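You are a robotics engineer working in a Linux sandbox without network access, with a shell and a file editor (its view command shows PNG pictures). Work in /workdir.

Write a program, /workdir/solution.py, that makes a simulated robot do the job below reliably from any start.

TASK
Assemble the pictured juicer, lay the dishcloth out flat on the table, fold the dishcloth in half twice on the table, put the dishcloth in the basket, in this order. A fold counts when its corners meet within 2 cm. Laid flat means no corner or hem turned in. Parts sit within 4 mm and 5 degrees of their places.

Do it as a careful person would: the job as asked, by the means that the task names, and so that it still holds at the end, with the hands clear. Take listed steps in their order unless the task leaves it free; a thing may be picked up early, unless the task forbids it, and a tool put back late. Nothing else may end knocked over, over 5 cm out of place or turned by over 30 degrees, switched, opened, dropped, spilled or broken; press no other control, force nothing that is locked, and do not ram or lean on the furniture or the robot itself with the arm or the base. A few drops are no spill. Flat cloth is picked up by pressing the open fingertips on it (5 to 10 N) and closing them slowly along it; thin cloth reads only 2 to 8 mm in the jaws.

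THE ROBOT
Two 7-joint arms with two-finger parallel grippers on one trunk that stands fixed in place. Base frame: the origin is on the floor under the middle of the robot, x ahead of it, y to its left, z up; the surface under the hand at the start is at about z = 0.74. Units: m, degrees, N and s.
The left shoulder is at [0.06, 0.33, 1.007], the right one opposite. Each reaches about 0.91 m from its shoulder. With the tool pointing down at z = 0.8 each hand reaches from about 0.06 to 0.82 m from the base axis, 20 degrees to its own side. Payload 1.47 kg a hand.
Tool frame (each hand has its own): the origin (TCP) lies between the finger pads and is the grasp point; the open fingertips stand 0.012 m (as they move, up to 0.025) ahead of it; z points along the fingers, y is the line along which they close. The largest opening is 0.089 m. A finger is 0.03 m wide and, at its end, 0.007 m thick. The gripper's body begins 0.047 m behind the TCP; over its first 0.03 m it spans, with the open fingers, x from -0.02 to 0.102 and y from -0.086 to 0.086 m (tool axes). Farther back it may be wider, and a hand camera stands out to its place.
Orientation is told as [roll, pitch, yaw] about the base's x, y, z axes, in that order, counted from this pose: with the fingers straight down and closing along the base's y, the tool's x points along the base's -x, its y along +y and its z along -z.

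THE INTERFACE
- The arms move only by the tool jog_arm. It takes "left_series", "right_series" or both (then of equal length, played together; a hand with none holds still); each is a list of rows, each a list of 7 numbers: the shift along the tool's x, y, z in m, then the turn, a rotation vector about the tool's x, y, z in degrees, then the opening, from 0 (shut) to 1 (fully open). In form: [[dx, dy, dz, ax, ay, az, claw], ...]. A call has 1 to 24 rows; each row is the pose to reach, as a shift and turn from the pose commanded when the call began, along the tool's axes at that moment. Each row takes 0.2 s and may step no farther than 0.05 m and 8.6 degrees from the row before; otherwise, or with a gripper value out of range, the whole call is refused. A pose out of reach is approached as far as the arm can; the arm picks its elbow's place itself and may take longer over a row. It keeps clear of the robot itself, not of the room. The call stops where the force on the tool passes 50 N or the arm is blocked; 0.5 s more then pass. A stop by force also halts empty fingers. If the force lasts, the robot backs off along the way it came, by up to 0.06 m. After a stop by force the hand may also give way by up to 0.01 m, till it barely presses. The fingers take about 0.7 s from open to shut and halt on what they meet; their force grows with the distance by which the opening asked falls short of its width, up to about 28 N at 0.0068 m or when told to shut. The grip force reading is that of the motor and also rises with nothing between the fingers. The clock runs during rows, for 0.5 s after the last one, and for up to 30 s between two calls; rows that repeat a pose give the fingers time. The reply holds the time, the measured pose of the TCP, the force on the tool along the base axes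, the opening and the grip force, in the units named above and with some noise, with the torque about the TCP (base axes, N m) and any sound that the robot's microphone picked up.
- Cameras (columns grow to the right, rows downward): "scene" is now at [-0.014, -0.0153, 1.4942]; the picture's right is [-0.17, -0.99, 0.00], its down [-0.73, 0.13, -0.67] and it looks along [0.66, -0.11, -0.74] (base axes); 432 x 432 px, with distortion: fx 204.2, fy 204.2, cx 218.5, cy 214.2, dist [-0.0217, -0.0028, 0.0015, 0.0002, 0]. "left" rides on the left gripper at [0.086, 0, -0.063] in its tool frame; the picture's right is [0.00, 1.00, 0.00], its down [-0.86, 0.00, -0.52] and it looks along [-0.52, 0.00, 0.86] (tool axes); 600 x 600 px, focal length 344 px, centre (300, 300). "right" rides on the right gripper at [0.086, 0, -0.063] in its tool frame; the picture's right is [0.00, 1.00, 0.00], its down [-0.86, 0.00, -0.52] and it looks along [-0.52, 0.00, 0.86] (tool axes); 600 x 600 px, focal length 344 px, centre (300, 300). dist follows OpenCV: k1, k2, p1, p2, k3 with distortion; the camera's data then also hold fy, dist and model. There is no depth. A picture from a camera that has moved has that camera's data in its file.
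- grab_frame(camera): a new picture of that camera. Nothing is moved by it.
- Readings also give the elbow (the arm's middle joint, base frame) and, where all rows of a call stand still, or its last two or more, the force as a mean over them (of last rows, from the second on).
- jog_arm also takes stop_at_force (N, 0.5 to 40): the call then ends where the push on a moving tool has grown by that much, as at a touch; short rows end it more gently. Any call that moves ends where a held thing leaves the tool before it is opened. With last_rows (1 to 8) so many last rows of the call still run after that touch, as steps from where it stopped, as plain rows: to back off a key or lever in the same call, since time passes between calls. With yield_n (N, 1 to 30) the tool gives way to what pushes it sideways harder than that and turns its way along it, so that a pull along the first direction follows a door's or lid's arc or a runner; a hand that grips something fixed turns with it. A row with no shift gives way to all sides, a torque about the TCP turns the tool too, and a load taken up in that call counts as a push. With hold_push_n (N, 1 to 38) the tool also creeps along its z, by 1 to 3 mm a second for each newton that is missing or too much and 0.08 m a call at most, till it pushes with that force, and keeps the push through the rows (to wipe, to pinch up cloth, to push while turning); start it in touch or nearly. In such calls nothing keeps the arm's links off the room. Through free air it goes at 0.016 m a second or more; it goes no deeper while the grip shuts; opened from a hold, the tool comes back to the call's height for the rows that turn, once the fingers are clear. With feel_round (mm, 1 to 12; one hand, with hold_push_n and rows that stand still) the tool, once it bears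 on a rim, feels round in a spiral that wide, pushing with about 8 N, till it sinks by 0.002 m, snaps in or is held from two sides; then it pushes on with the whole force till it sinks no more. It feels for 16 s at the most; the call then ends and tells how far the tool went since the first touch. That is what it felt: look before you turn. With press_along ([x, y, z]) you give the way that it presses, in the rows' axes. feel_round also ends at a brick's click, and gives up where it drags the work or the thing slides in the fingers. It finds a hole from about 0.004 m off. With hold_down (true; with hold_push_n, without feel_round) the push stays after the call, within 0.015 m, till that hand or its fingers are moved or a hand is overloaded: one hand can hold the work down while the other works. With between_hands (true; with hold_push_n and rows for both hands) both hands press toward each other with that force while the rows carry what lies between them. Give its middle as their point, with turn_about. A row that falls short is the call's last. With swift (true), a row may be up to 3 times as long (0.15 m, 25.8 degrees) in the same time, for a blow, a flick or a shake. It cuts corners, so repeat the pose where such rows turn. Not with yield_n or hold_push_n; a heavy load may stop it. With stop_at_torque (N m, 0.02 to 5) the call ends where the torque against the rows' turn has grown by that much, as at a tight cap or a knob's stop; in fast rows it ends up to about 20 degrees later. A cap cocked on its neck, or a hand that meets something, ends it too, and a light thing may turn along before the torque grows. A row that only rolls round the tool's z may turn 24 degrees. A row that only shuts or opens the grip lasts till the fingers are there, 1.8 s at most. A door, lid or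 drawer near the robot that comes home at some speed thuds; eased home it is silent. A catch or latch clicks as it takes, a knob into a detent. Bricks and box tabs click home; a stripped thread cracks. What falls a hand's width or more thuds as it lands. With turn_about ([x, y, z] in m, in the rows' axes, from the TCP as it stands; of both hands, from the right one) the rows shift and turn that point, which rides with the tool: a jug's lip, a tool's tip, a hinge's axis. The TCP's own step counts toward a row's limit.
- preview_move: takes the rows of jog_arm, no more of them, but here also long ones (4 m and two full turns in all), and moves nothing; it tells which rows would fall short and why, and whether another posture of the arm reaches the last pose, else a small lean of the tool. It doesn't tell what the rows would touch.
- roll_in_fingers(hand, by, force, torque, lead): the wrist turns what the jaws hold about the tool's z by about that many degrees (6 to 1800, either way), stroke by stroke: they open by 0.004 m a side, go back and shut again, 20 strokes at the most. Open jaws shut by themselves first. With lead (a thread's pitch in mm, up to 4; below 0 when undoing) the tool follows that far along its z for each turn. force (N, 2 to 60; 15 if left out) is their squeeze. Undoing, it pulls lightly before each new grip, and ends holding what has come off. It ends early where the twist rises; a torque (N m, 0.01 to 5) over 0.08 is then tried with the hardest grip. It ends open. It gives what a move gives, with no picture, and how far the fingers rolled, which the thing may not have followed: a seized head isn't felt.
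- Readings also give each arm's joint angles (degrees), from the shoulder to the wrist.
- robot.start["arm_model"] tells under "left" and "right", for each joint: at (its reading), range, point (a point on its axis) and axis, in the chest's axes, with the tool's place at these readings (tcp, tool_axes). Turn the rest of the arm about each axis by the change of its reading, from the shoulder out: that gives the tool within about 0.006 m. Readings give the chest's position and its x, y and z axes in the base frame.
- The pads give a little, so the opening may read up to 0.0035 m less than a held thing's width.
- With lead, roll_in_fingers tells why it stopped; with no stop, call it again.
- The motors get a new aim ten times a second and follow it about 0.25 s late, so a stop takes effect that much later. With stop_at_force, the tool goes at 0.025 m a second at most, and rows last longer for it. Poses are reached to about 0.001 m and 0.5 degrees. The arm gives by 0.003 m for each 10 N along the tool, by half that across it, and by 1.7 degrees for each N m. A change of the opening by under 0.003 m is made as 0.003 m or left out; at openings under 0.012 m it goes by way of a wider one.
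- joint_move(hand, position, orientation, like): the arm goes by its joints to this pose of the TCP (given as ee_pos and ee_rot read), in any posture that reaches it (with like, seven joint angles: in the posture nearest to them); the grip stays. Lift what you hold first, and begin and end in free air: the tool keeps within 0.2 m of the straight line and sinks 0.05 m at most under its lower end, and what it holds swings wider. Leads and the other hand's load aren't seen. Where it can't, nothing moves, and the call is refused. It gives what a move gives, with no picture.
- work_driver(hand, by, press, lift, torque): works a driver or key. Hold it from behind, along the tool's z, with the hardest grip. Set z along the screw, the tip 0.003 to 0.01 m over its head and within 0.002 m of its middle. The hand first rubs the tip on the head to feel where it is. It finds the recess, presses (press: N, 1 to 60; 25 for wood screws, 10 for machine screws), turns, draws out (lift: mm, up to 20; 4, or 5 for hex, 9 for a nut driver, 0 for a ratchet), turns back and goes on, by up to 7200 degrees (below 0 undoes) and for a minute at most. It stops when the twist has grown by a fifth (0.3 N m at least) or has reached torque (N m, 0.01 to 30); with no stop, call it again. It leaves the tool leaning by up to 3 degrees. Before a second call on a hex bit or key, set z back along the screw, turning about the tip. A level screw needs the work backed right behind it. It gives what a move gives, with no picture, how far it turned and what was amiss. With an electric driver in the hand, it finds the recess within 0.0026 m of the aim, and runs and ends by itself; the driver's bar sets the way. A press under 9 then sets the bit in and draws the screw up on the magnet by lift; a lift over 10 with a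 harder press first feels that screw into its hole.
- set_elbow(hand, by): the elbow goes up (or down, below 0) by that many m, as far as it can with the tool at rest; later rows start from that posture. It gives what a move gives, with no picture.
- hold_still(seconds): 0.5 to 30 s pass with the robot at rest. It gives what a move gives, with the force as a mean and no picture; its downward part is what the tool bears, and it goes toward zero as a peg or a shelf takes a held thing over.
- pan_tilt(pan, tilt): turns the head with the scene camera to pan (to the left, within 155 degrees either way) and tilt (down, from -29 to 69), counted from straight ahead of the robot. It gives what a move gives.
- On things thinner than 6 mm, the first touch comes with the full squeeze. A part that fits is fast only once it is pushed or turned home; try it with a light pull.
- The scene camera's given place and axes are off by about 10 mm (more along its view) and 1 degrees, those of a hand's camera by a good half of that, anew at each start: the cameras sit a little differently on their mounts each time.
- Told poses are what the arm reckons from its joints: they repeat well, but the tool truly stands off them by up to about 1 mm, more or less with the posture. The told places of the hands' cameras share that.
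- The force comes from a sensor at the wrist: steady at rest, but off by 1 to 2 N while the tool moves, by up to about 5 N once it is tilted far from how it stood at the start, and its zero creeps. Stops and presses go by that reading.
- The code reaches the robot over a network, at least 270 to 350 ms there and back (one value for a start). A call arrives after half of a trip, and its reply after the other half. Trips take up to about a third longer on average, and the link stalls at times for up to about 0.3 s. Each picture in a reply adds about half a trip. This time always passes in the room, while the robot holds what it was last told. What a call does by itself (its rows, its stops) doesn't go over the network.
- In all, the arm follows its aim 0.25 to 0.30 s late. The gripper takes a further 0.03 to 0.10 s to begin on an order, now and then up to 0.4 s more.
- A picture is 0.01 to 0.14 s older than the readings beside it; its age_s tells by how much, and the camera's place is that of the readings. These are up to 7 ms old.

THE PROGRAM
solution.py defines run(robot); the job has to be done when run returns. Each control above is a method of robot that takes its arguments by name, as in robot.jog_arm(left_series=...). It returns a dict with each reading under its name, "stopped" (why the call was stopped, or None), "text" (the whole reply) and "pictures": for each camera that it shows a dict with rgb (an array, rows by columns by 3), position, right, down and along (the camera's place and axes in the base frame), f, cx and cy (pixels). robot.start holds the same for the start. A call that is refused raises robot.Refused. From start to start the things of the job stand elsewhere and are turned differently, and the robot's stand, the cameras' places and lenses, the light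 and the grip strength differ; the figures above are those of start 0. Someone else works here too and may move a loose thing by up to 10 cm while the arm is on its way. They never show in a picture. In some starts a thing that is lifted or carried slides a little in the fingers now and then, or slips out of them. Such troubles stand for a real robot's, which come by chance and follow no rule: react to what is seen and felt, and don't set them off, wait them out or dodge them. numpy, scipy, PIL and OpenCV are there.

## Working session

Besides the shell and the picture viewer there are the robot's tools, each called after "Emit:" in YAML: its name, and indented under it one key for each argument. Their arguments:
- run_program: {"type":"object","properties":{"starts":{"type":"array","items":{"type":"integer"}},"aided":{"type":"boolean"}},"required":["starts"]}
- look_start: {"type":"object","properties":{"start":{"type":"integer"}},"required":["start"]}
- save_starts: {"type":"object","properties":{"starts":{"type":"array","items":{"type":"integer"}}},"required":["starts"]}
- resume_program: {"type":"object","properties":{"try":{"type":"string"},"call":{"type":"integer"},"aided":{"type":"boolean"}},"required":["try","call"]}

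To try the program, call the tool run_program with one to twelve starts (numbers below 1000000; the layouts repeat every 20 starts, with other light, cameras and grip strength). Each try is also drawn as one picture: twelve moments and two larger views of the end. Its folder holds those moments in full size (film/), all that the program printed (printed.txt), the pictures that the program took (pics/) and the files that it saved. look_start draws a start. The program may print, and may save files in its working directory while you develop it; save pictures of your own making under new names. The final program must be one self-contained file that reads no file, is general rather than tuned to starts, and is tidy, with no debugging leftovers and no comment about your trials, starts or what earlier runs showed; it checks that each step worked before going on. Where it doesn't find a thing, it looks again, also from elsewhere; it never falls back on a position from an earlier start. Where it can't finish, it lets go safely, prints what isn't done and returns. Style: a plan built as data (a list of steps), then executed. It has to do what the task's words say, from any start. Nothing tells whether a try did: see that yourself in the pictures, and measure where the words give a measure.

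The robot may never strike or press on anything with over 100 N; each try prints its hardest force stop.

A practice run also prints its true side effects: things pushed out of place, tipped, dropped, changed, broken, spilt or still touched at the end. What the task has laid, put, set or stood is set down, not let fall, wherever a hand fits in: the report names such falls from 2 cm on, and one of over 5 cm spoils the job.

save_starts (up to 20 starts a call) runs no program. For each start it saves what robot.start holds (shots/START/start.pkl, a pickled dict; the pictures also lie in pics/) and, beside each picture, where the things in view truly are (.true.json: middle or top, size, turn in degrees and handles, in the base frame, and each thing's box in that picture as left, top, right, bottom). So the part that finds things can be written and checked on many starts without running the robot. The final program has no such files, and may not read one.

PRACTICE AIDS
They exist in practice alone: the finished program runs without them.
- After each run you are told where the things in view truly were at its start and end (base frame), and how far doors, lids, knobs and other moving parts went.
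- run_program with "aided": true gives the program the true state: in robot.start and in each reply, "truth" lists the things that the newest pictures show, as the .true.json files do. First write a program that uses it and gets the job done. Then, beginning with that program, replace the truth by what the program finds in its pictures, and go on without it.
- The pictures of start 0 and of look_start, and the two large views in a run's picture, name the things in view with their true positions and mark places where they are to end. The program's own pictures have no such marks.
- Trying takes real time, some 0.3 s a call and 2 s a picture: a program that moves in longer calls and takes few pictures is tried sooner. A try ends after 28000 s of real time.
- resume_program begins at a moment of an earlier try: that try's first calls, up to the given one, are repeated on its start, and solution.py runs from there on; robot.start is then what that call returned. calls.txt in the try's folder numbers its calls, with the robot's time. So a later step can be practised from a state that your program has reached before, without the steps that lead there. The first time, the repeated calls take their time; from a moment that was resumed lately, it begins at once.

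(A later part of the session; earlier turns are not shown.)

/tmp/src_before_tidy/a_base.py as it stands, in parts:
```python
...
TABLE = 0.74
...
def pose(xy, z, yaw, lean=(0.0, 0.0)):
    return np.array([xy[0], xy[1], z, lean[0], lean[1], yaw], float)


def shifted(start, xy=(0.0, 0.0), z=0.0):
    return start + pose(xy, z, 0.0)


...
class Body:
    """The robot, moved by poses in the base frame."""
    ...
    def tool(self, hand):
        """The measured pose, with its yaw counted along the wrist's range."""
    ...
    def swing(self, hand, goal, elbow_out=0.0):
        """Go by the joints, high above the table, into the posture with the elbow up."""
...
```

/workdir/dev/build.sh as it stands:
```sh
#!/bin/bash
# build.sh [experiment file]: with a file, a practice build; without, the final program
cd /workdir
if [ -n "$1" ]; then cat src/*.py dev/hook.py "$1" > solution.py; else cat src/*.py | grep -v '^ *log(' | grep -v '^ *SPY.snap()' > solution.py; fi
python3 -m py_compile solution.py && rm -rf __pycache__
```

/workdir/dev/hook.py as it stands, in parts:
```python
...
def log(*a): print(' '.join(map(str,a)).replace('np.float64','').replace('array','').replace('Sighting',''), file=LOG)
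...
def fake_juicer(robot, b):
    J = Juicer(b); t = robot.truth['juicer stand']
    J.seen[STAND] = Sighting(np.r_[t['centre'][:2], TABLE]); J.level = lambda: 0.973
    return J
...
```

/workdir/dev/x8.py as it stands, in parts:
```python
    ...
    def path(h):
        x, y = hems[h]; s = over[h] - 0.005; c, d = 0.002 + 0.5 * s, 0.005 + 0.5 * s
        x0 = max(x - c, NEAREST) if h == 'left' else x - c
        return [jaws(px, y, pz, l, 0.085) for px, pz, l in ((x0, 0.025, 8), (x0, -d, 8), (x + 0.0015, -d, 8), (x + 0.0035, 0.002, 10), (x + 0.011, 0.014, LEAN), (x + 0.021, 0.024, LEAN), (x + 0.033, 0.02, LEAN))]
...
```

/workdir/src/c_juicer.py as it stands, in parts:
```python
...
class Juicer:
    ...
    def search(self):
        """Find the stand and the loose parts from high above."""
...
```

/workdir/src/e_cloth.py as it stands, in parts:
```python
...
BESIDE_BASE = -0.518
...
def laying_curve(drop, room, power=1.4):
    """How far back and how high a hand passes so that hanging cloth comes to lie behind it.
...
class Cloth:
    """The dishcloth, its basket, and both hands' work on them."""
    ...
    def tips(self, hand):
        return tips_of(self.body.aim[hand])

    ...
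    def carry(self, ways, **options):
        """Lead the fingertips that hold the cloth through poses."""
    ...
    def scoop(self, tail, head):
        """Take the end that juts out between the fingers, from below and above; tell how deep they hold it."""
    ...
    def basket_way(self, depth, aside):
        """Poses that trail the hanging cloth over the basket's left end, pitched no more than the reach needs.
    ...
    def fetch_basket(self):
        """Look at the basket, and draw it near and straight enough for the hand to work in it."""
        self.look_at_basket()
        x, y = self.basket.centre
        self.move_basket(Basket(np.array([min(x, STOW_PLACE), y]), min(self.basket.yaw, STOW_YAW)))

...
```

View /workdir/v/m.png

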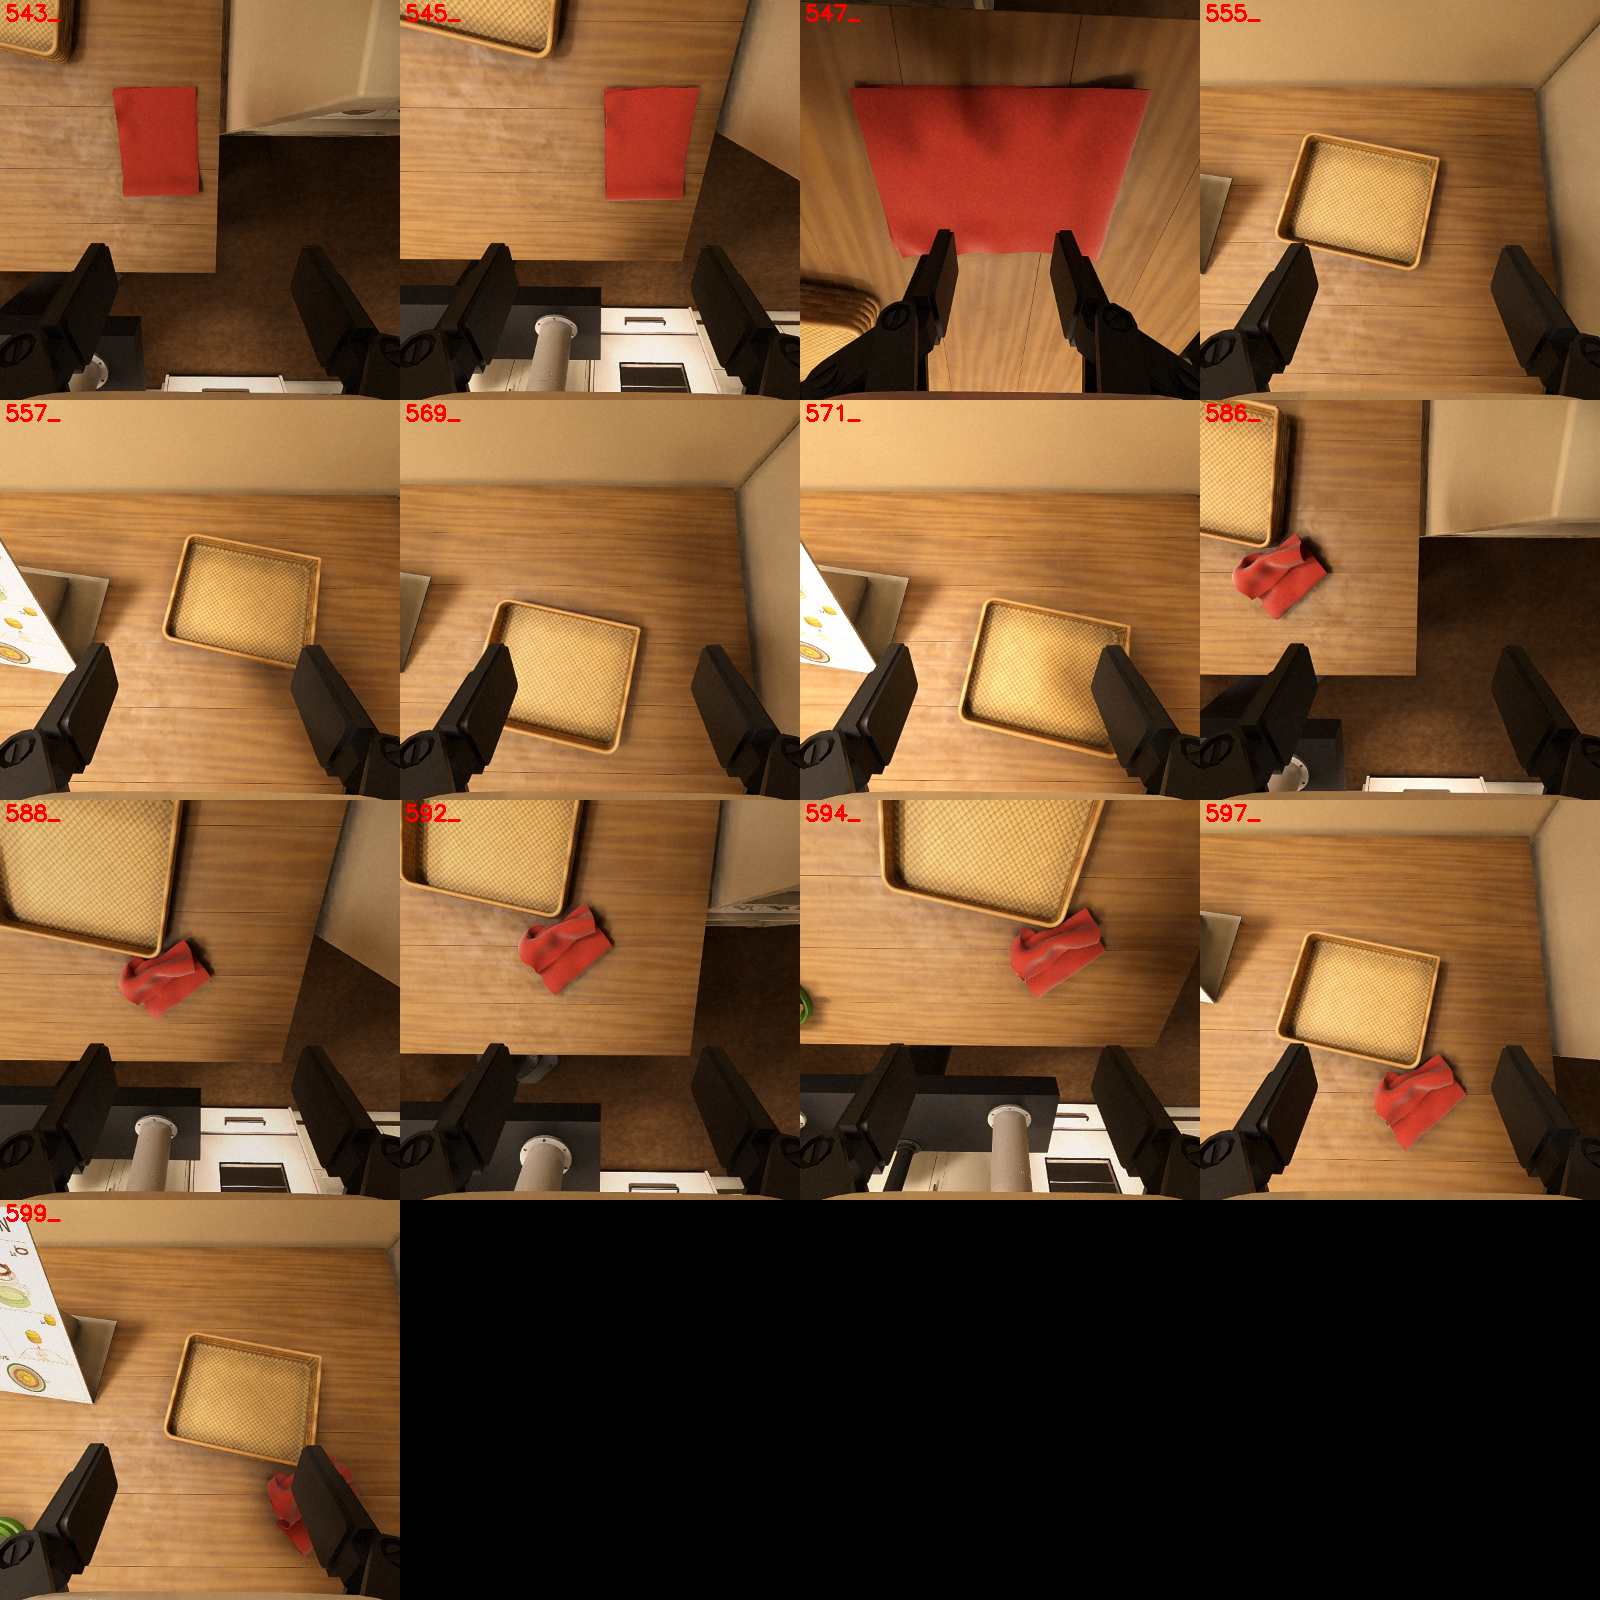

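```bash
cd /workdir && python3 - <<'E'
import glob,os
for d,pics in (('066_start221',(545,588,1025,1068)),('064_start181',()),('066_start216',())):
    C=[l.split() for l in open(f'runs/{d}/calls.txt')]
    G=[i for i,c in enumerate(C) if c[3]=='grab_frame']
    F=sorted(int(os.path.basename(f).split('_')[0]) for f in glob.glob(f'runs/{d}/pics/*.png') if not os.path.basename(f).startswith('000_'))
    print(d,len(G),len(F)); m=dict(zip(F,G))
    def show(a,b): print(' | '.join(f"{C[i][0]} {float(C[i][1])-float(C[i-1][1]):.1f} {C[i][3][:4]}" for i in range(a,b+1)), C[a][1])
    if pics:
        show(m[545],m[588]); show(m[1025],m[1068])
    elif '216' in d: show(len(C)-50,len(C)-1)
E
cat dev/hook.py
```

```text
066_start221 273 273
489 0.4 grab | 490 4.6 jog_ | 491 0.3 grab | 492 2.0 jog_ | 493 2.9 jog_ | 494 5.8 jog_ | 495 1.2 jog_ | 496 2.8 jog_ | 497 2.3 join | 498 2.0 jog_ | 499 0.3 grab | 500 2.0 join | 501 0.3 grab | 502 7.0 jog_ | 503 4.9 jog_ | 504 3.0 jog_ | 505 5.7 jog_ | 506 1.1 jog_ | 507 2.7 jog_ | 508 1.3 jog_ | 509 2.8 jog_ | 510 3.3 join | 511 2.1 jog_ | 512 0.4 grab | 513 1.9 join | 514 0.4 grab | 515 5.7 jog_ | 516 4.0 jog_ | 517 3.5 jog_ | 518 5.8 jog_ | 519 4.3 jog_ | 520 2.5 jog_ | 521 1.1 join | 522 2.0 jog_ | 523 2.9 jog_ | 524 2.9 jog_ | 525 1.5 jog_ | 526 3.0 jog_ | 527 6.0 join | 528 1.9 jog_ | 529 0.4 grab | 530 2.7 join | 531 0.4 grab 1149.7
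956 0.3 grab | 957 4.6 jog_ | 958 0.3 grab | 959 1.9 jog_ | 960 3.0 jog_ | 961 5.7 jog_ | 962 1.3 jog_ | 963 2.7 jog_ | 964 2.5 join | 965 1.9 jog_ | 966 0.4 grab | 967 2.0 join | 968 0.3 grab | 969 7.1 jog_ | 970 4.9 jog_ | 971 3.7 jog_ | 972 5.7 jog_ | 973 1.1 jog_ | 974 3.4 jog_ | 975 1.4 jog_ | 976 2.6 jog_ | 977 3.3 join | 978 1.9 jog_ | 979 0.4 grab | 980 1.9 join | 981 0.4 grab | 982 6.1 jog_ | 983 3.9 jog_ | 984 3.6 jog_ | 985 5.7 jog_ | 986 4.1 jog_ | 987 2.5 jog_ | 988 1.2 join | 989 2.0 jog_ | 990 3.0 jog_ | 991 2.7 jog_ | 992 1.7 jog_ | 993 2.9 jog_ | 994 5.8 join | 995 1.8 jog_ | 996 0.4 grab | 997 1.9 join | 998 0.4 grab 2293.5
064_start181 175 175
066_start216 90 90
372 1.4 jog_ | 373 2.7 jog_ | 374 2.3 join | 375 1.9 jog_ | 376 0.4 grab | 377 1.9 join | 378 0.4 grab | 379 5.3 jog_ | 380 4.1 jog_ | 381 2.5 jog_ | 382 5.6 jog_ | 383 1.1 jog_ | 384 2.5 jog_ | 385 1.3 jog_ | 386 2.6 jog_ | 387 3.2 join | 388 1.8 jog_ | 389 0.4 grab | 390 1.9 join | 391 0.3 grab | 392 6.0 jog_ | 393 3.9 jog_ | 394 3.5 jog_ | 395 5.7 jog_ | 396 5.7 jog_ | 397 2.2 jog_ | 398 4.9 jog_ | 399 2.2 jog_ | 400 1.5 jog_ | 401 3.3 jog_ | 402 3.2 join | 403 1.9 jog_ | 404 0.4 grab | 405 2.9 join | 406 0.3 grab | 407 6.3 jog_ | 408 4.0 jog_ | 409 2.6 jog_ | 410 5.7 jog_ | 411 1.0 jog_ | 412 2.7 jog_ | 413 1.4 jog_ | 414 3.5 jog_ | 415 3.4 join | 416 1.9 jog_ | 417 0.3 grab | 418 2.2 join | 419 0.3 grab | 420 2.5 jog_ | 421 2.7 join 860.9


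# ---- practice-only logging ----
import pickle, time, traceback, sys
np.set_printoptions(precision=4, suppress=True, linewidth=200)
LOG = open("log.txt", "w", buffering=1)
NAMES={'stand':'juicer stand','cup':'juice cup','strainer':'pip strainer','sieve':'pulp sieve','lime cone':'lime cone','lemon cone':'lemon cone','dome':'dust dome','grip':'dome grip'}
def log(*a): print(' '.join(map(str,a)).replace('np.float64','').replace('array','').replace('Sighting',''), file=LOG)
class Spy:
    def __init__(s, robot):
        s._r = robot; s.start = robot.start; s.Refused = robot.Refused; s.n = 0; s.truth = {}; s.t = 0; s.hist=[]; s.t0=time.time(); s.note(robot.start)
    def note(s, r):
        for t in r.get('truth') or []: s.truth[t['name']] = t
        if r.get('truth'): s.hist.append((s.n, r['truth'], {k:v for k,v in r.items() if k.endswith(('ee_pos','ee_rot','width','time_s'))}))
    def __getattr__(s, name):
        f = getattr(s._r, name)
        def call(**kw):
            keep_state(s.n)
            try: r = f(**kw)
            except s.Refused as e:
                s.n += 1; log(f'  #{s.n} {name} REFUSED', e); raise
            s.n += 1; s.note(r); s.t = r.get('time_s', s.t)
            if name == 'grab_frame': log(f'  #{s.n} pic', kw['camera']); return r
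            hs = [h for h in HANDS if h + '_series' in kw or kw.get('hand') == h] or ['left']
            o = {k: v for k, v in kw.items() if k not in ('left_series', 'right_series', 'position', 'orientation', 'like', 'hand', 'press_along')}
            extra = [l.replace('out of reach, approached as far as the arm can', 'OOR') for l in r['text'].split('\n') if not l.startswith(('left_', 'right_', 'time_s', 'chest', 'head', 'truth')) and l.strip() and 'stops so far' not in l and 'all rows' not in l.lower() and 'joints allow' not in l]
            log(f'  #{s.n} {s.t} {name[:5]}', len(kw.get(hs[0] + '_series', [])), o or '', *[f"{h[0]} {r[h+'_ee_pos']} {r[h+'_ee_rot']} F{r.get(h+'_mean force', r[h+'_wrist_force'])} w{r[h+'_grip_width']}" for h in hs], 'STOP ' + r['stopped'].split('; the commanded')[0].replace('the force on the tool changed by as much as was asked','force') if r['stopped'] else '', ' | '.join(l for l in extra if not (r['stopped'] and l[:15] in r['stopped']))[:300], {k:v for k,v in r.items() if k not in s.start and k not in ('truth','stopped','text') and 'mean' not in k and 'allow' not in k and 'stopped' not in k and 'reach' not in k and k not in ('heard','stops so far')} or '')
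            return r
        return call
    def foot(s, part):
        t = s.truth.get(NAMES[part.name])
        if not t: return None
        c = np.array([*t['centre'][:2], t['foot_top_z'][0]])
        if part.name == 'cup': c[:2] -= 0.018 * toward(t['yaw'])
        return c, t['tilt'], t['yaw']
real_run = run
def run(robot):
    global SPY
    SPY = Spy(robot)
    try: experiment(SPY)
    except Exception:
        log(traceback.format_exc()); print(traceback.format_exc().strip().split('\n')[-1][:200])
    finally:
        keep_state(SPY.n); pickle.dump(STATES, open('states.pkl', 'wb'))
        pickle.dump(SPY.hist, open('truth.pkl', 'wb'))
        if BODIES: pickle.dump(BODIES[0].cameras, open('cameras.pkl', 'wb'))
        log('wall', round(time.time() - SPY.t0), 'sim', SPY.t)
BODIES = []
_init = Body.__init__
def _init2(self, robot): _init(self, robot); BODIES.append(self)
Body.__init__ = _init2
def _cloth(s):
    t = s.truth.get('dishcloth')
    return t and ('CLOTH', t['own_corners'], t['lies_open'], t['top_z'])
def _outline(s, o):
    return ('OUT area %.4f whole %d askew %.0f' % (o.openness * CLOTH_SIZE.prod(), o.whole, o.askew), [(*np.round(c.place, 3).tolist(), round(float(c.quality), 2)) for c in o.corners], s.cloth())
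Spy.cloth, Spy.outline = _cloth, _outline
def fake_juicer(robot, b):
    J = Juicer(b); t = robot.truth['juicer stand']
    J.seen[STAND] = Sighting(np.r_[t['centre'][:2], TABLE]); J.level = lambda: 0.973
    return J
STANDS = [[0.383, -0.042], [0.458, 0.15], [0.43, 0.047], [0.431, 0.0], [0.409, 0.132], [0.329, 0.007], [0.442, -0.045], [0.309, -0.029], [0.386, 0.048], [0.295, 0.149], [0.317, 0.143], [0.308, -0.037], [0.337, -0.003], [0.338, 0.189], [0.407, -0.016], [0.445, 0.125], [0.491, 0.149], [0.384, 0.125], [0.344, 0.033], [0.413, 0.077]]
def layout_index(robot):
    return int(np.argmin(np.linalg.norm(np.array(STANDS) - robot.truth['juicer stand']['centre'][:2], axis=1)))
def real_juicer(robot, b):
    J = Juicer(b); J.search(); J.true_up(); J.level = lambda: 0.973
    return J
STATES = {}; LIVE = {}
def _track(cls):
    init = cls.__init__
    def init2(self, *a): init(self, *a); LIVE[cls.__name__] = self
    cls.__init__ = init2
for _c in (Body, Juicer, Cloth): _track(_c)
def _plain(v):
    if isinstance(v, dict): return ('dict', [(_plain(k), _plain(x)) for k, x in v.items()])
    if isinstance(v, (list, tuple)): return (type(v).__name__, [_plain(x) for x in v])
    if isinstance(v, Part): return ('part', v.name)
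    if isinstance(v, Fitting): return ('fitting', v.part.name)
    if isinstance(v, (Arm, Sighting, Outline, Corner, Basket, Pinch, Hem)): return ('obj', type(v).__name__, _plain(dict(v.__dict__)))
    return ('raw', v)
def _live(v):
    if v[0] == 'dict': return {_live(k): _live(x) for k, x in v[1]}
    if v[0] in ('list', 'tuple'): return {'list': list, 'tuple': tuple}[v[0]](map(_live, v[1]))
    if v[0] == 'fitting': return next(f for f in FITTINGS if f.part.name == v[1])
    if v[0] == 'part': return next(p for p in PARTS if p.name == v[1])
    if v[0] == 'obj': o = object.__new__(globals()[v[1]]); o.__dict__.update(_live(v[2])); return o
    return v[1]
def keep_state(n):
    with suppress(Exception): STATES[n] = pickle.dumps({k: _plain({a: x for a, x in o.__dict__.items() if not callable(x) and a not in ('robot', 'body', 'juicer', 'views', 'level', 'reading')}) for k, o in LIVE.items()})
def restored(robot):
    import base64, zlib
    n, blob = pickle.loads(zlib.decompress(base64.b64decode(STATE))); st = pickle.loads(blob); robot.n = n
    b, J, C = (object.__new__(c) for c in (Body, Juicer, Cloth))
    for o in (b, J, C): o.__dict__.update(_live(st[type(o).__name__])); LIVE[type(o).__name__] = o
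    b.robot, b.reading, J.body, J.views, C.body, C.juicer = robot, robot.start, b, [], b, J
    if len(J.stack) < 8: J.level = lambda: 0.973
    BODIES.append(b)
    return b, J, C
SNAP = []
def _snap(s):
    for cam in SNAP: s.grab_frame(camera=cam)
Spy.snap = _snap
def true_corners(): return np.array(SPY.truth['dishcloth']['own_corners'])
def try_pinch(b, C, hand, spot, inward, yaw, inner, opening, lean, force, steps=12):
    yaw = yaw + wrap(bearing(across(inward)) - yaw, 180)
    tool = tips_at(spot + (inner - opening / 2) * inward, TABLE + 0.0006, yaw, lean * inward, opening)
    b.move(hand, np.r_[shifted(tool, z=0.04), opening], shifted(tool, z=0.012), step=0.02, wait=1)
    shares = np.r_[np.zeros(7), np.linspace(0, 1, steps)]
    C.rub(hand, b.aim[hand], np.outer(shares, opening / 2 * inward), opening * (1 - shares), force)
    lifted = shifted(tool, opening / 2 * inward, 0.012)
    for _ in range(2):
        if not b.move(hand, np.r_[lifted, 0], wait=1): break
    C.pinches[hand] = Pinch(tips_at(spot + (inner - PINCH_OPENING / 2) * inward, TABLE, yaw, (0, 0), PINCH_OPENING), inward, spot)
    return lifted
```

```bash
cd /workdir && sed -n '/^class Arm/,/^class Body/p' src/a_base.py; python3 dev/ulooks.py 64 181 | tail -22
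```

```text
class Arm:
    """The kinematics of one arm."""

    def __init__(self, start, hand):
        model = start["arm_model"][hand]
        chest, origin = np.array(start["chest axes"]).T, np.array(start["chest position"])
        self.sign = 1 if hand == "left" else -1
        self.angles = np.array(model["at"], float)
        self.low, self.high = np.array(model["range"], float).T
        self.points = np.array(model["point"]) @ chest.T + origin
        self.hinges = np.array([unit(chest @ axis) for axis in model["axis"]])
        self.tcp = chest @ model["tcp"] + origin
        self.axes = Rotation.from_matrix(chest @ np.array(model["tool_axes"]).T).as_matrix()
        wrist = (self.tcp - self.points[5]) @ self.axes
        self.wrist_back, self.wrist_aside = wrist[2], length(wrist[:2])

    def heading(self, xy):
        return bearing(np.asarray(xy[:2]) - self.points[0, :2])

    def roll(self, tool):
        """How far the wrist is rolled from the middle of its range."""
        return wrap(tool[5] - self.heading(tool) - 180)

    def strain(self, tool):
        """By how much the wrist would be too far from the shoulder, or too near to it."""
        hand = (tool[:3] - self.points[0]) @ axes_of(tool)
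        span = math.hypot(hand[2] - self.wrist_back, length(hand[:2]) - self.wrist_aside)
        return max(span - WRIST_REACH[1], WRIST_REACH[0] - span, 0.0)

    def leaning(self, xy, z, yaw, lean=(0.0, 0.0), opening=0.0):
        """The pose with the fingertips at a place, leaning as much more as the reach needs."""
        outward = toward(self.heading(xy))
        tools = [tips_at(xy, z, yaw, lean + extra * outward, opening) for extra in EXTRA_LEANS]
        return min(tools, key=self.strain)

    def nearest(self, tool):
        """The pose itself, or the nearest one in line with the shoulder that does not strain the arm."""
        inward = -0.01 * toward(self.heading(tool))
        return min((shifted(tool, count * inward) for count in sorted(range(-10, 20), key=abs)), key=self.strain)

    def arc(self, start, end):
        """Poses that lead round the shoulder from one pose to another."""
        shoulder, ends = self.points[0, :2], []
        for tool in (start, end):
            ends.append([length(tool[:2] - shoulder), self.heading(tool), *tool[2:5], self.roll(tool)])
        count = 1 + int(abs(ends[1][1] - ends[0][1]) / 25)
        return [pose(shoulder + radius * toward(heading), z, heading + 180 + roll, lean)
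                for radius, heading, z, *lean, roll in np.linspace(*ends, count + 1)[1:]]

    def solve(self, tool, margin=2.0, elbow_out=0.0):
        """Joint angles for a pose with the elbow up and this far outward, or None if out of reach."""
        angles = np.array([-self.sign * self.heading(tool), 10, 0, 110, 0, 60,
                           np.clip(self.sign * self.roll(tool), -165, 165)], float)
        angles += elbow_out * np.array([-300, 200, 350, 0, -200, 0, 0])
        wanted, outward = axes_of(tool), np.r_[toward(self.heading(tool) + 90 * self.sign), 0]
        for count in range(70):
            axes, shift, points, hinges = np.eye(3), np.zeros(3), [], []
            for point, hinge, step in zip(self.points, self.hinges,
                                          turn(self.hinges * (angles - self.angles)[:, None])):
                points.append(axes @ point + shift)
                hinges.append(axes @ hinge)
                axes = axes @ step
                shift = points[-1] - axes @ point
            tcp = axes @ self.tcp + shift
            twist = Rotation.from_matrix(wanted @ (axes @ self.axes).T).as_rotvec()
            miss = np.r_[tool[:3] - tcp, 0.3 * twist]
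            if count > 12 and length(miss) < 5e-4:
                return angles
            jacobian = np.vstack([np.cross(hinges, tcp - np.array(points)).T, 0.3 * np.array(hinges).T])
            inverse = jacobian.T @ np.linalg.inv(jacobian @ jacobian.T + 4e-4 * np.eye(6))
            change = np.degrees(inverse @ miss)
            if count < 40:
                wish = -angles * [0, 0, 0.3, 0, 0.1, 0, 0]
                if elbow_out:
                    sway = np.cross(hinges[:3], points[3] - np.array(points[:3])) @ outward
                    wish = np.r_[1500 * sway * (elbow_out - outward @ (points[3] - points[0])), np.zeros(4)]
                change += (np.eye(7) - inverse @ jacobian) @ wish
            change *= min(1, 17 / (abs(change).max() + 1e-9))
            angles = np.clip(angles + change, self.low + margin, self.high - margin)
        return None


class Body:
388 0.42 [ 0.471 -0.465] sides [141. 413. 154. 313.] cuts [ 1. 28. 18.  1.] askew 36 [[0.321, -0.503], [0.338, -0.642], [0.675, -0.404], [0.561, -0.301]]
401 0.49 [ 0.522 -0.542] sides [143. 392. 146. 391.] cuts [1. 4. 5. 1.] askew 1 [[0.327, -0.475], [0.326, -0.618], [0.718, -0.614], [0.718, -0.467]]
406 0.49 [ 0.525 -0.542] sides [143. 399. 147. 393.] cuts [1. 5. 7. 2.] askew 1 [[0.327, -0.475], [0.327, -0.618], [0.725, -0.614], [0.72, -0.467]]
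426 0.25 [ 0.615 -0.542] sides [148. 199. 148. 200.] cuts [2. 3. 3. 4.] askew 2 [[0.513, -0.472], [0.517, -0.62], [0.716, -0.613], [0.713, -0.465]]
470 0.11
475 0.11
514 0.18
539 0.16
564 0.13
588 0.22
622 0.58 [ 0.411 -0.145] sides [305. 362. 194. 218.] cuts [ 2.  4. 21.  3.] askew 32 [[0.307, -0.052], [0.338, -0.355], [0.642, -0.159], [0.521, -0.008]]
655 0.61 [ 0.433 -0.175] sides [329. 359. 239. 183.] cuts [ 9.  3. 11.  4.] askew 34 [[0.36, -0.056], [0.361, -0.385], [0.663, -0.19], [0.531, 0.009]]
680 0.30
714 0.48 [ 0.422 -0.211] sides [308. 140. 248. 297.] cuts [11.  5. 13. 14.] askew -26 [[0.346, -0.024], [0.363, -0.332], [0.493, -0.383], [0.609, -0.163]]
749 0.97 [ 0.478 -0.232] sides [393. 295. 377. 294.] cuts [10. 13.  5. 15.] askew 4 [[0.315, -0.044], [0.347, -0.435], [0.642, -0.42], [0.609, -0.044]]
783 0.98 [ 0.497 -0.243] sides [390. 293. 390. 296.] cuts [12.  4. 10.  4.] askew 1 [[0.347, -0.052], [0.351, -0.442], [0.645, -0.435], [0.643, -0.045]]
802 0.99 [ 0.495 -0.24 ] sides [395. 292. 392. 295.] cuts [3. 3. 4. 5.] askew 1 [[0.343, -0.046], [0.351, -0.441], [0.643, -0.431], [0.639, -0.039]]
822 0.49 [ 0.472 -0.24 ] sides [389. 144. 400. 148.] cuts [2. 1. 3. 5.] askew 1 [[0.394, -0.046], [0.403, -0.435], [0.547, -0.439], [0.542, -0.039]]
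834 0.43 [ 0.46  -0.467] sides [140. 412. 154. 302.] cuts [ 1. 28. 18.  1.] askew 41 [[0.316, -0.509], [0.336, -0.648], [0.657, -0.389], [0.532, -0.299]]
846 0.47 [ 0.517 -0.539] sides [144. 377. 146. 382.] cuts [2. 1. 1. 1.] askew 1 [[0.324, -0.47], [0.329, -0.613], [0.706, -0.607], [0.706, -0.462]]
851 0.49 [ 0.524 -0.538] sides [145. 394. 145. 399.] cuts [1. 2. 2. 6.] askew 1 [[0.324, -0.469], [0.328, -0.613], [0.722, -0.607], [0.723, -0.462]]
871 0.25 [ 0.612 -0.537] sides [150. 198. 147. 197.] cuts [2. 4. 2. 4.] askew 2 [[0.512, -0.464], [0.515, -0.614], [0.712, -0.606], [0.709, -0.46]]
```

```bash
cd /workdir && cat > dev/x24.py <<'E'
def experiment(robot):
    b = Body(robot); J = fake_juicer(robot, b); C = Cloth(b, J)
    C.search(); C.fetch_basket(); log('basket', C.basket)
    C.holds = lambda h: True
    jog = robot._r.jog_arm
    tail, head = np.array([C.edge + 0.172, -0.540]), np.array([C.edge - 0.027, -0.545])
    aside = np.clip(BESIDE_BASE - head[1], 0, 0.022)
    def st(w): log(w, b.reading['right_joint angles'], b.reading['right_elbow'], b.aim['right'])
    st('before')
    laying, way = C.basket_way(C.scoop(tail + (0, aside), head + (0, aside)), aside); st('scooped')
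    start, rise = C.tips("right"), laying[0][2] - TABLE
    lifting = [pose(start[:2] + (back, 0), start[2] + up, start[5], start[3:5] * (1 - up / rise))
               for back, up in laying_curve(rise, 0.13)[::-1]]
    log('laying0', laying[0], lifting[-1])
    f = b.note_end
    def ne(*a): f(*a); st('   ')
    b.note_end = ne
    try: C.carry({"right": [*lifting, laying[0]]}, step=0.02, wait=3)
    except Trouble as t: log('TROUBLE', t, b.reading['text']); robot.grab_frame(camera='scene'); return
    C.carry({"right": laying[1:]}, step=0.03)
E
dev/build.sh dev/x24.py
```

```text
(no output)
```

Emit:
run_program:
  starts: [221,216]
  aided: true

```text
start 221: the program ran to its end; ended at 121 s after 51 calls; force stops 0; side effects: none; picture: runs/067_start221/film.png
truly, at the start (base frame, m): juicer stand middle [0.459, 0.149, 0.754], turned 21.0 degrees; juice cup middle [0.63, 0.479, 0.781], turned 11.0 degrees; pip strainer middle [0.454, 0.47, 0.757], turned -89.0 degrees; pulp sieve middle [0.651, 0.135, 0.753], turned 15.0 degrees; lemon cone middle [0.52, 0.352, 0.771], turned -89.0 degrees; dust dome middle [0.638, 0.334, 0.778], turned -89.0 degrees; lime cone middle [0.461, 0.302, 0.761], turned -89.0 degrees; dome grip middle [0.425, 0.365, 0.755], turned -89.0 degrees; dishcloth middle [0.515, -0.263, 0.755], its own corners [[0.676, -0.249, 0.741], [0.618, -0.372, 0.741], [0.367, -0.291, 0.741], [0.464, -0.093, 0.741]], 44% lying open; table top [0.735, 0.315, 0.74], turned 90.0 degrees; linen tray top [0.839, -0.284, 0.745], turned -103.0 degrees; draining tray middle [0.544, 0.404, 0.746], turned -89.0 degrees
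truly, at the end (base frame, m): juicer stand middle [0.459, 0.149, 0.754], turned 21.0 degrees; juice cup middle [0.63, 0.479, 0.781], turned 11.0 degrees; pip strainer middle [0.454, 0.47, 0.757], turned -89.0 degrees; pulp sieve middle [0.651, 0.135, 0.753], turned 15.0 degrees; lemon cone middle [0.52, 0.352, 0.771], turned -89.0 degrees; dust dome middle [0.638, 0.334, 0.778], turned -89.0 degrees; lime cone middle [0.461, 0.302, 0.761], turned -89.0 degrees; dome grip middle [0.425, 0.365, 0.755], turned -89.0 degrees; dishcloth middle [0.513, -0.262, 0.756], its own corners [[0.639, -0.249, 0.741], [0.613, -0.371, 0.741], [0.367, -0.291, 0.741], [0.464, -0.093, 0.741]], 42% lying open; table top [0.735, 0.315, 0.74], turned 90.0 degrees; linen tray top [0.742, -0.282, 0.745], turned -102.0 degrees; basket middle [0.742, -0.282, 0.76], turned -102.0 degrees

start 216: the program ran to its end; ended at 120 s after 51 calls; force stops 0; side effects: none; picture: runs/067_start216/film.png
truly, at the start (base frame, m): juicer stand middle [0.491, 0.149, 0.754], turned -65.0 degrees; juice cup middle [0.602, 0.499, 0.781], turned 83.0 degrees; pip strainer middle [0.458, 0.508, 0.757], turned 8.0 degrees; pulp sieve middle [0.663, 0.125, 0.753], turned -31.0 degrees; lemon cone middle [0.517, 0.365, 0.771], turned -92.0 degrees; dust dome middle [0.634, 0.34, 0.778], turned -92.0 degrees; lime cone middle [0.456, 0.319, 0.761], turned -92.0 degrees; dome grip middle [0.423, 0.384, 0.755], turned -92.0 degrees; dishcloth middle [0.53, -0.284, 0.754], its own corners [[0.666, -0.26, 0.741], [0.625, -0.404, 0.741], [0.438, -0.269, 0.745], [0.462, -0.117, 0.741]], 41% lying open; table top [0.735, 0.315, 0.74], turned 90.0 degrees; linen tray top [0.838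, -0.242, 0.745], turned -81.0 degrees; draining tray middle [0.544, 0.416, 0.746], turned -92.0 degrees
truly, at the end (base frame, m): juicer stand middle [0.491, 0.149, 0.754], turned -65.0 degrees; juice cup middle [0.602, 0.499, 0.781], turned 83.0 degrees; pip strainer middle [0.458, 0.508, 0.757], turned 8.0 degrees; pulp sieve middle [0.663, 0.125, 0.753], turned -31.0 degrees; lemon cone middle [0.517, 0.365, 0.771], turned -92.0 degrees; dust dome middle [0.634, 0.34, 0.778], turned -92.0 degrees; lime cone middle [0.456, 0.319, 0.761], turned -92.0 degrees; dome grip middle [0.423, 0.384, 0.755], turned -92.0 degrees; dishcloth middle [0.523, -0.284, 0.753], its own corners [[0.621, -0.245, 0.741], [0.625, -0.4, 0.741], [0.432, -0.27, 0.748], [0.461, -0.116, 0.741]], 41% lying open; table top [0.735, 0.315, 0.74], turned 90.0 degrees; linen tray top [0.742, -0.241, 0.745], turned -100.0 degrees; basket middle [0.742, -0.241, 0.76], turned -100.0 degrees
```

```bash
cd /workdir; for s in 221 216; do sed -n '/^basket/,$p' runs/067_start$s/log.txt | cut -c1-260; echo; done
```

```text
basket 0.8647286295890808 Basket(centre=([ 0.839, -0.286]), yaw=-102)
table 0.33399999999999996 -0.6559999999999999
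  #27 48.9 jog_a 3  r [0.627, -0.2399, 1.0889] [0.2, 46.0, -179.7] F[0.1, 0.5, 0.0] w0.0887   
  #28 50.6 joint 0  r [0.7362, -0.366, 1.089] [-0.1, 41.0, -179.9] F[-0.3, 0.5, -0.1] w0.0887   
  #29 pic right
  #30 53.0 joint 0  r [0.7063, -0.2058, 1.0788] [0.1, 45.9, -180.0] F[-0.4, 0.7, -0.5] w0.0887   
  #31 pic right
basket 0.8532395362854004 Basket(centre=([ 0.841, -0.287]), yaw=-102)
nudge Basket(centre=([ 0.74 , -0.287]), yaw=-102)
  #32 59.5 jog_a 21  r [0.7397, -0.2652, 0.8709] [0.0, -0.1, 78.2] F[0.1, 0.2, -0.3] w0.0337   
  #33 63.6 jog_a 3 {'stop_at_force': 6} r [0.7398, -0.2654, 0.7917] [-0.1, -0.2, 78.2] F[0.2, 0.1, 0.0] w0.0337   
  #34 66.5 jog_a 6  r [0.7396, -0.2658, 0.7919] [-0.1, -0.1, 78.2] F[-0.18, -0.2, -0.15] w0.0049   
rim 0.0049
  #35 72.2 jog_a 24  r [0.6435, -0.2658, 0.792] [-0.1, -0.2, 78.2] F[0.3, 0.2, -0.2] w0.0049   
  #36 73.3 jog_a 1  r [0.6393, -0.2655, 0.7921] [-0.1, -0.2, 78.2] F[1.0, -0.2, 0.0] w0.0049   
  #37 75.9 jog_a 5  r [0.6389, -0.266, 0.7919] [0.0, -0.2, 78.1] F[0.05, 0.1, -0.07] w0.034   
  #38 77.3 jog_a 2  r [0.6398, -0.2659, 0.8521] [-0.1, -0.2, 78.1] F[0.0, 0.0, -0.2] w0.034   
  #39 80.6 jog_a 8  r [0.6399, -0.2661, 1.0884] [0.0, -0.2, 78.1] F[0.0, 0.0, -0.1] w0.034   
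  #40 83.9 joint 0  r [0.7382, -0.3664, 1.0882] [-0.2, 41.1, -180.0] F[0.0, 0.3, -0.2] w0.034   
  #41 86.7 jog_a 3  r [0.7383, -0.3667, 1.0889] [-0.3, 41.1, 179.9] F[0.01, 0.29, -0.25] w0.0887   
  #42 pic right
  #43 89.1 joint 0  r [0.7081, -0.207, 1.0788] [0.1, 46.0, -179.9] F[0.3, -0.1, -0.3] w0.0887   
  #44 pic right
basket 0.8375701904296875 Basket(centre=([ 0.744, -0.285]), yaw=-102)
basket Basket(centre=([ 0.744, -0.285]), yaw=-102)
before [16.9, 8.1, -6.0, 109.0, -22.7, 19.0, 29.8] [0.15, -0.3079, 1.2901] [  0.7079  -0.207    1.0787  46.1     -0.     180.    ]
  #45 95.0 jog_a 19  r [0.2947, -0.5227, 0.8094] [-45.5, -0.1, 91.4] F[0.0, 0.3, -0.4] w0.086   
  #46 98.9 jog_a 15  r [0.3487, -0.5213, 0.7797] [-44.9, 0.0, 91.4] F[0.3, 0.6, -0.1] w0.086   
  #47 102.4 jog_a 13  r [0.3097, -0.5227, 0.7584] [-44.9, 0.0, 91.5] F[0.11, 0.33, -0.31] w0.0   
scooped 0.0 ('CLOTH', [[0.639, -0.249, 0.741], [0.613, -0.371, 0.741], [0.367, -0.291, 0.741], [0.464, -0.093, 0.741]], 0.42, 0.8)
basket way 0 1
scooped [31.6, -57.5, -102.8, 174.5, 30.1, -21.5, -24.1] [-0.1291, -0.5059, 1.1552] [ 0.3098 -0.5229  0.7582 44.9858  1.1303 91.4393]
laying0 [  0.7591  -0.1083   0.966    4.5741  21.5192 168.    ] [ 0.458  -0.5225  0.946   3.9812  0.1    91.4393]
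  #48 108.2 jog_a 24  r [0.4566, -0.5225, 0.9714] [-4.0, -0.1, 91.4] F[-0.2, -0.1, 0.1] w0.0   
    [-29.2, -8.1, 2.3, 126.0, 2.7, 58.6, 60.4] [0.07, -0.3329, 1.3039] [ 0.4562 -0.5225  0.9716  3.9812  0.1    91.4393]
  #49 113.9 jog_a 24  r [0.7218, -0.1649, 0.9873] [-20.9, -0.4, 159.3] F[0.1, -0.1, -0.2] w0.0   
    [-6.5, 36.9, 23.0, 69.4, 4.8, 65.2, 30.1] [0.2749, -0.3342, 1.212] [  0.7213  -0.1647   0.9875   7.0354  19.8499 159.1661]
  #50 116.0 jog_a 6  r [0.7557, -0.1181, 0.9898] [-23.3, 2.7, 167.4] F[0.24, 0.01, -0.2] w0.0   
    [-0.3, 48.9, 23.8, 50.2, 2.0, 70.4, 25.4] [0.3121, -0.31, 1.164] [  0.7558  -0.118    0.9895   7.4337  22.426  168.    ]
  #51 121.0 jog_a 20  r [0.7102, -0.3392, 0.7854] [-4.1, 0.2, 168.2] F[0.0, 0.1, -0.3] w0.0   
    [-12.4, 47.3, 14.4, 79.9, -8.1, 53.0, 14.1] [0.307, -0.3711, 1.168] [  0.7098  -0.3399   0.7856   0.8316   3.9126 168.    ]
wall 122 sim 121.0

basket 0.9111210107803345 Basket(centre=([ 0.836, -0.244]), yaw=-81)
table 0.33399999999999996 -0.6539999999999999
  #27 48.5 jog_a 3  r [0.627, -0.2403, 1.0885] [0.2, 46.0, -179.8] F[0.0, -0.2, 0.4] w0.0889   
  #28 50.9 joint 0  r [0.7329, -0.3232, 1.0897] [0.0, 41.1, 180.0] F[0.1, -0.2, 0.5] w0.0889   
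  #29 pic right
  #30 53.3 joint 0  r [0.7023, -0.1637, 1.0795] [-0.1, 45.9, 180.0] F[0.0, -0.1, 0.4] w0.0889   
  #31 pic right
basket 0.8863402605056763 Basket(centre=([ 0.838, -0.242]), yaw=-81)
nudge Basket(centre=([ 0.74 , -0.242]), yaw=-100)
  #32 60.0 jog_a 19  r [0.7365, -0.2585, 0.872] [-0.1, 0.2, 99.0] F[0.0, 0.3, 0.0] w0.0339   
  #33 64.1 jog_a 3 {'stop_at_force': 6} r [0.7365, -0.2582, 0.792] [-0.1, 0.2, 99.0] F[-0.1, 0.1, 0.1] w0.0339   
  #34 67.4 jog_a 6  r [0.7362, -0.2585, 0.7922] [-0.1, 0.2, 98.9] F[-0.4, 0.0, 0.09] w0.0047   
rim 0.0047
  #35 73.2 jog_a 24  r [0.6435, -0.2258, 0.7921] [-0.1, 0.1, 81.0] F[1.3, -0.6, -0.1] w0.0047   
  #36 74.3 jog_a 1  r [0.6386, -0.2237, 0.7922] [-0.1, 0.1, 80.1] F[0.9, 0.2, 0.0] w0.0047   
  #37 76.8 jog_a 5  r [0.6384, -0.2241, 0.7921] [0.0, 0.1, 80.0] F[0.17, 0.08, -0.02] w0.0339   
  #38 78.1 jog_a 2  r [0.6383, -0.224, 0.8517] [0.0, 0.1, 80.0] F[0.2, -0.1, -0.5] w0.0339   
  #39 80.5 jog_a 8  r [0.6388, -0.2239, 1.088] [0.0, 0.1, 80.1] F[0.6, 0.1, -0.7] w0.0339   
  #40 83.7 joint 0  r [0.735, -0.3221, 1.0895] [0.2, 41.3, -179.8] F[-0.1, 0.1, 0.1] w0.0339   
  #41 85.6 jog_a 3  r [0.7353, -0.3223, 1.0893] [0.1, 41.2, -179.9] F[0.15, -0.04, 0.44] w0.0889   
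  #42 pic right
  #43 87.9 joint 0  r [0.7055, -0.1608, 1.0789] [0.1, 46.0, 180.0] F[0.2, 0.8, 0.4] w0.0889   
  #44 pic right
basket 0.8437498807907104 Basket(centre=([ 0.741, -0.243]), yaw=-99)
basket Basket(centre=([ 0.741, -0.243]), yaw=-99)
before [20.3, 9.8, -4.9, 106.0, -29.3, 22.0, 39.0] [0.1569, -0.2989, 1.287] [  0.7049  -0.162    1.0787  46.1     -0.     180.    ]
  #45 94.2 jog_a 20  r [0.2946, -0.5227, 0.8101] [-45.2, -0.2, 91.5] F[0.2, 0.6, 0.3] w0.0862   
  #46 98.1 jog_a 15  r [0.3487, -0.5214, 0.7791] [-44.9, -0.1, 91.4] F[0.1, 0.2, 0.4] w0.0862   
  #47 101.5 jog_a 13  r [0.3104, -0.5232, 0.7588] [-44.9, 0.1, 91.4] F[0.09, -0.13, 0.42] w0.0   
scooped 0.0 ('CLOTH', [[0.621, -0.245, 0.741], [0.625, -0.4, 0.741], [0.432, -0.27, 0.748], [0.461, -0.116, 0.741]], 0.41, 0.791)
basket way 0 1
scooped [31.9, -55.6, -104.6, 175.0, 23.3, -21.0, -18.5] [-0.125, -0.5048, 1.1621] [ 0.3098 -0.5229  0.7582 44.9858  1.1303 91.4393]
laying0 [  0.7468  -0.0657   0.966    3.4416  21.7291 171.    ] [ 0.458  -0.5225  0.946   3.9812  0.1    91.4393]
  #48 107.3 jog_a 24  r [0.4567, -0.522, 0.9721] [-4.1, -0.2, 91.5] F[0.1, 0.1, -0.1] w0.0   
    [-25.2, -8.2, -1.6, 125.9, 2.2, 58.7, 60.7] [0.069, -0.3361, 1.3041] [ 0.4562 -0.5225  0.9716  3.9812  0.1    91.4393]
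  #49 113.0 jog_a 24  r [0.7016, -0.1414, 0.9868] [-20.3, -1.5, 159.7] F[-0.6, -0.1, -0.1] w0.0   
    [-1.5, 33.3, 17.9, 73.7, 8.8, 64.5, 30.1] [0.2629, -0.319, 1.2239] [  0.7014  -0.1419   0.9869   5.9065  19.4428 159.2132]
  #50 115.2 jog_a 7  r [0.7446, -0.0755, 0.9898] [-23.4, 2.5, 170.3] F[-0.3, 0.05, 0.23] w0.0   
    [4.5, 49.8, 21.9, 48.0, 3.3, 71.3, 25.6] [0.3129, -0.29, 1.159] [  0.7441  -0.0757   0.9895   6.2413  22.8068 171.    ]
  #51 120.1 jog_a 20  r [0.71, -0.2989, 0.786] [-4.2, 0.0, 171.0] F[0.1, 0.4, -0.1] w0.0   
    [-6.4, 47.2, 11.1, 79.4, -5.0, 53.4, 13.1] [0.3092, -0.3481, 1.1679] [  0.7098  -0.2996   0.7856   0.6257   3.9508 171.    ]
wall 124 sim 120.1
```

```bash
cd /workdir && cat > dev/x24.py <<'E'
def experiment(robot):
    b = Body(robot); J = fake_juicer(robot, b); C = Cloth(b, J)
    C.search(); C.holds = lambda h: True
    C.basket = replace(C.basket, centre=np.array([0.74, C.basket.centre[1]]), yaw=-102)
    def st(w): log('ST', w, b.reading['right_joint angles'], b.reading['right_elbow'], b.tool('right'))
    for y, drift in ((-0.553, 0), (-0.565, 0), (-0.553, 0.05), (-0.565, 0.05), (-0.575, 0.05)):
        b.swing('right', pose((0.708, -0.207), 1.0787, 180, (46, 0)))
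        tail, head = np.array([C.edge + 0.172, y + 0.008]), np.array([C.edge - 0.027, y])
        aside = 0.022; log('ST =====', y, drift)
        laying, way = C.basket_way(C.scoop(tail + (0, aside), head + (0, aside)), aside); st('scooped')
        start, rise = C.tips("right"), laying[0][2] - TABLE
        lifting = [pose(start[:2] + (back, drift * up / rise), start[2] + up, start[5], start[3:5] * (1 - up / rise))
                   for back, up in laying_curve(rise, 0.13)[::-1]]
        try:
            C.carry({"right": lifting}, step=0.02); st('top')
            if y == -0.565 and abs(b.reading['right_joint angles'][2]) > 90:
                b.swing('right', shifted(b.aim['right'], z=0.06)); st('swung'); log('ST', b.reading['text'][-400:])
            C.carry({"right": laying[:1]}, step=0.02); st('out')
        except Trouble as t: st('TROUBLE'); log(b.reading['text'][-500:])
E
dev/build.sh dev/x24.py
```

```text
(no output)
```

Emit:
run_program:
  starts: [221,223]
  aided: true

```text
start 221: the program ran to its end; ended at 198 s after 68 calls; force stops 0; side effects: none; picture: runs/068_start221/film.png
truly, at the start (base frame, m): juicer stand middle [0.459, 0.149, 0.754], turned 21.0 degrees; juice cup middle [0.63, 0.479, 0.781], turned 11.0 degrees; pip strainer middle [0.454, 0.47, 0.757], turned -89.0 degrees; pulp sieve middle [0.651, 0.135, 0.753], turned 15.0 degrees; lemon cone middle [0.52, 0.352, 0.771], turned -89.0 degrees; dust dome middle [0.638, 0.334, 0.778], turned -89.0 degrees; lime cone middle [0.461, 0.302, 0.761], turned -89.0 degrees; dome grip middle [0.425, 0.365, 0.755], turned -89.0 degrees; dishcloth middle [0.515, -0.263, 0.755], its own corners [[0.676, -0.249, 0.741], [0.618, -0.372, 0.741], [0.367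, -0.291, 0.741], [0.464, -0.093, 0.741]], 44% lying open; table top [0.735, 0.315, 0.74], turned 90.0 degrees; linen tray top [0.839, -0.284, 0.745], turned -103.0 degrees; draining tray middle [0.544, 0.404, 0.746], turned -89.0 degrees
truly, at the end (base frame, m): juicer stand middle [0.459, 0.149, 0.754], turned 21.0 degrees; juice cup middle [0.63, 0.479, 0.781], turned 11.0 degrees; pip strainer middle [0.454, 0.47, 0.757], turned -89.0 degrees; pulp sieve middle [0.651, 0.135, 0.753], turned 15.0 degrees; lemon cone middle [0.52, 0.352, 0.771], turned -89.0 degrees; dust dome middle [0.638, 0.334, 0.778], turned -89.0 degrees; lime cone middle [0.461, 0.302, 0.761], turned -89.0 degrees; dome grip middle [0.425, 0.365, 0.755], turned -89.0 degrees; dishcloth middle [0.515, -0.263, 0.755], its own corners [[0.676, -0.249, 0.741], [0.618, -0.372, 0.741], [0.367, -0.291, 0.741], [0.464, -0.093, 0.741]], 44% lying open; table top [0.735, 0.315, 0.74], turned 90.0 degrees; linen tray top [0.839, -0.284, 0.745], turned -103.0 degrees; basket middle [0.839, -0.284, 0.76], turned -103.0 degrees; leaflet middle [0.855, 0.208, 0.873], turned -98.0 degrees

start 223: the program ran to its end; ended at 196 s after 67 calls; force stops 0; side effects: none; picture: runs/068_start223/film.png
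truly, at the start (base frame, m): juicer stand middle [0.431, 0.0, 0.754], turned -69.0 degrees; juice cup middle [0.583, 0.385, 0.781], turned 10.0 degrees; pip strainer middle [0.388, 0.391, 0.757], turned 116.0 degrees; pulp sieve middle [0.639, 0.078, 0.753], turned -153.0 degrees; lemon cone middle [0.47, 0.26, 0.771], turned -90.0 degrees; dust dome middle [0.587, 0.24, 0.778], turned -90.0 degrees; lime cone middle [0.41, 0.212, 0.761], turned -90.0 degrees; dome grip middle [0.375, 0.276, 0.755], turned -90.0 degrees; dishcloth middle [0.461, -0.316, 0.755], its own corners [[0.603, -0.265, 0.741], [0.547, -0.415, 0.741], [0.363, -0.303, 0.744], [0.382, -0.164, 0.741]], 42% lying open; table top [0.685, 0.215, 0.74], turned 90.0 degrees; linen tray top [0.8, -0.346, 0.745], turned -98.0 degrees; draining tray middle [0.495, 0.312, 0.746], turned -90.0 degrees; basket middle [0.8, -0.346, 0.76], turned -98.0 degrees
truly, at the end (base frame, m): juicer stand middle [0.431, 0.0, 0.754], turned -69.0 degrees; juice cup middle [0.583, 0.385, 0.781], turned 10.0 degrees; pip strainer middle [0.388, 0.391, 0.757], turned 116.0 degrees; pulp sieve middle [0.639, 0.078, 0.753], turned -153.0 degrees; lemon cone middle [0.47, 0.26, 0.771], turned -90.0 degrees; dust dome middle [0.587, 0.24, 0.778], turned -90.0 degrees; lime cone middle [0.41, 0.212, 0.761], turned -90.0 degrees; dome grip middle [0.375, 0.276, 0.755], turned -90.0 degrees; dishcloth middle [0.461, -0.316, 0.755], its own corners [[0.603, -0.265, 0.741], [0.547, -0.415, 0.741], [0.363, -0.303, 0.744], [0.382, -0.164, 0.741]], 42% lying open; table top [0.685, 0.215, 0.74], turned 90.0 degrees; linen tray top [0.8, -0.346, 0.745], turned -98.0 degrees; basket middle [0.8, -0.346, 0.76], turned -98.0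 degrees; leaflet middle [0.815, 0.07, 0.873], turned -90.0 degrees
```

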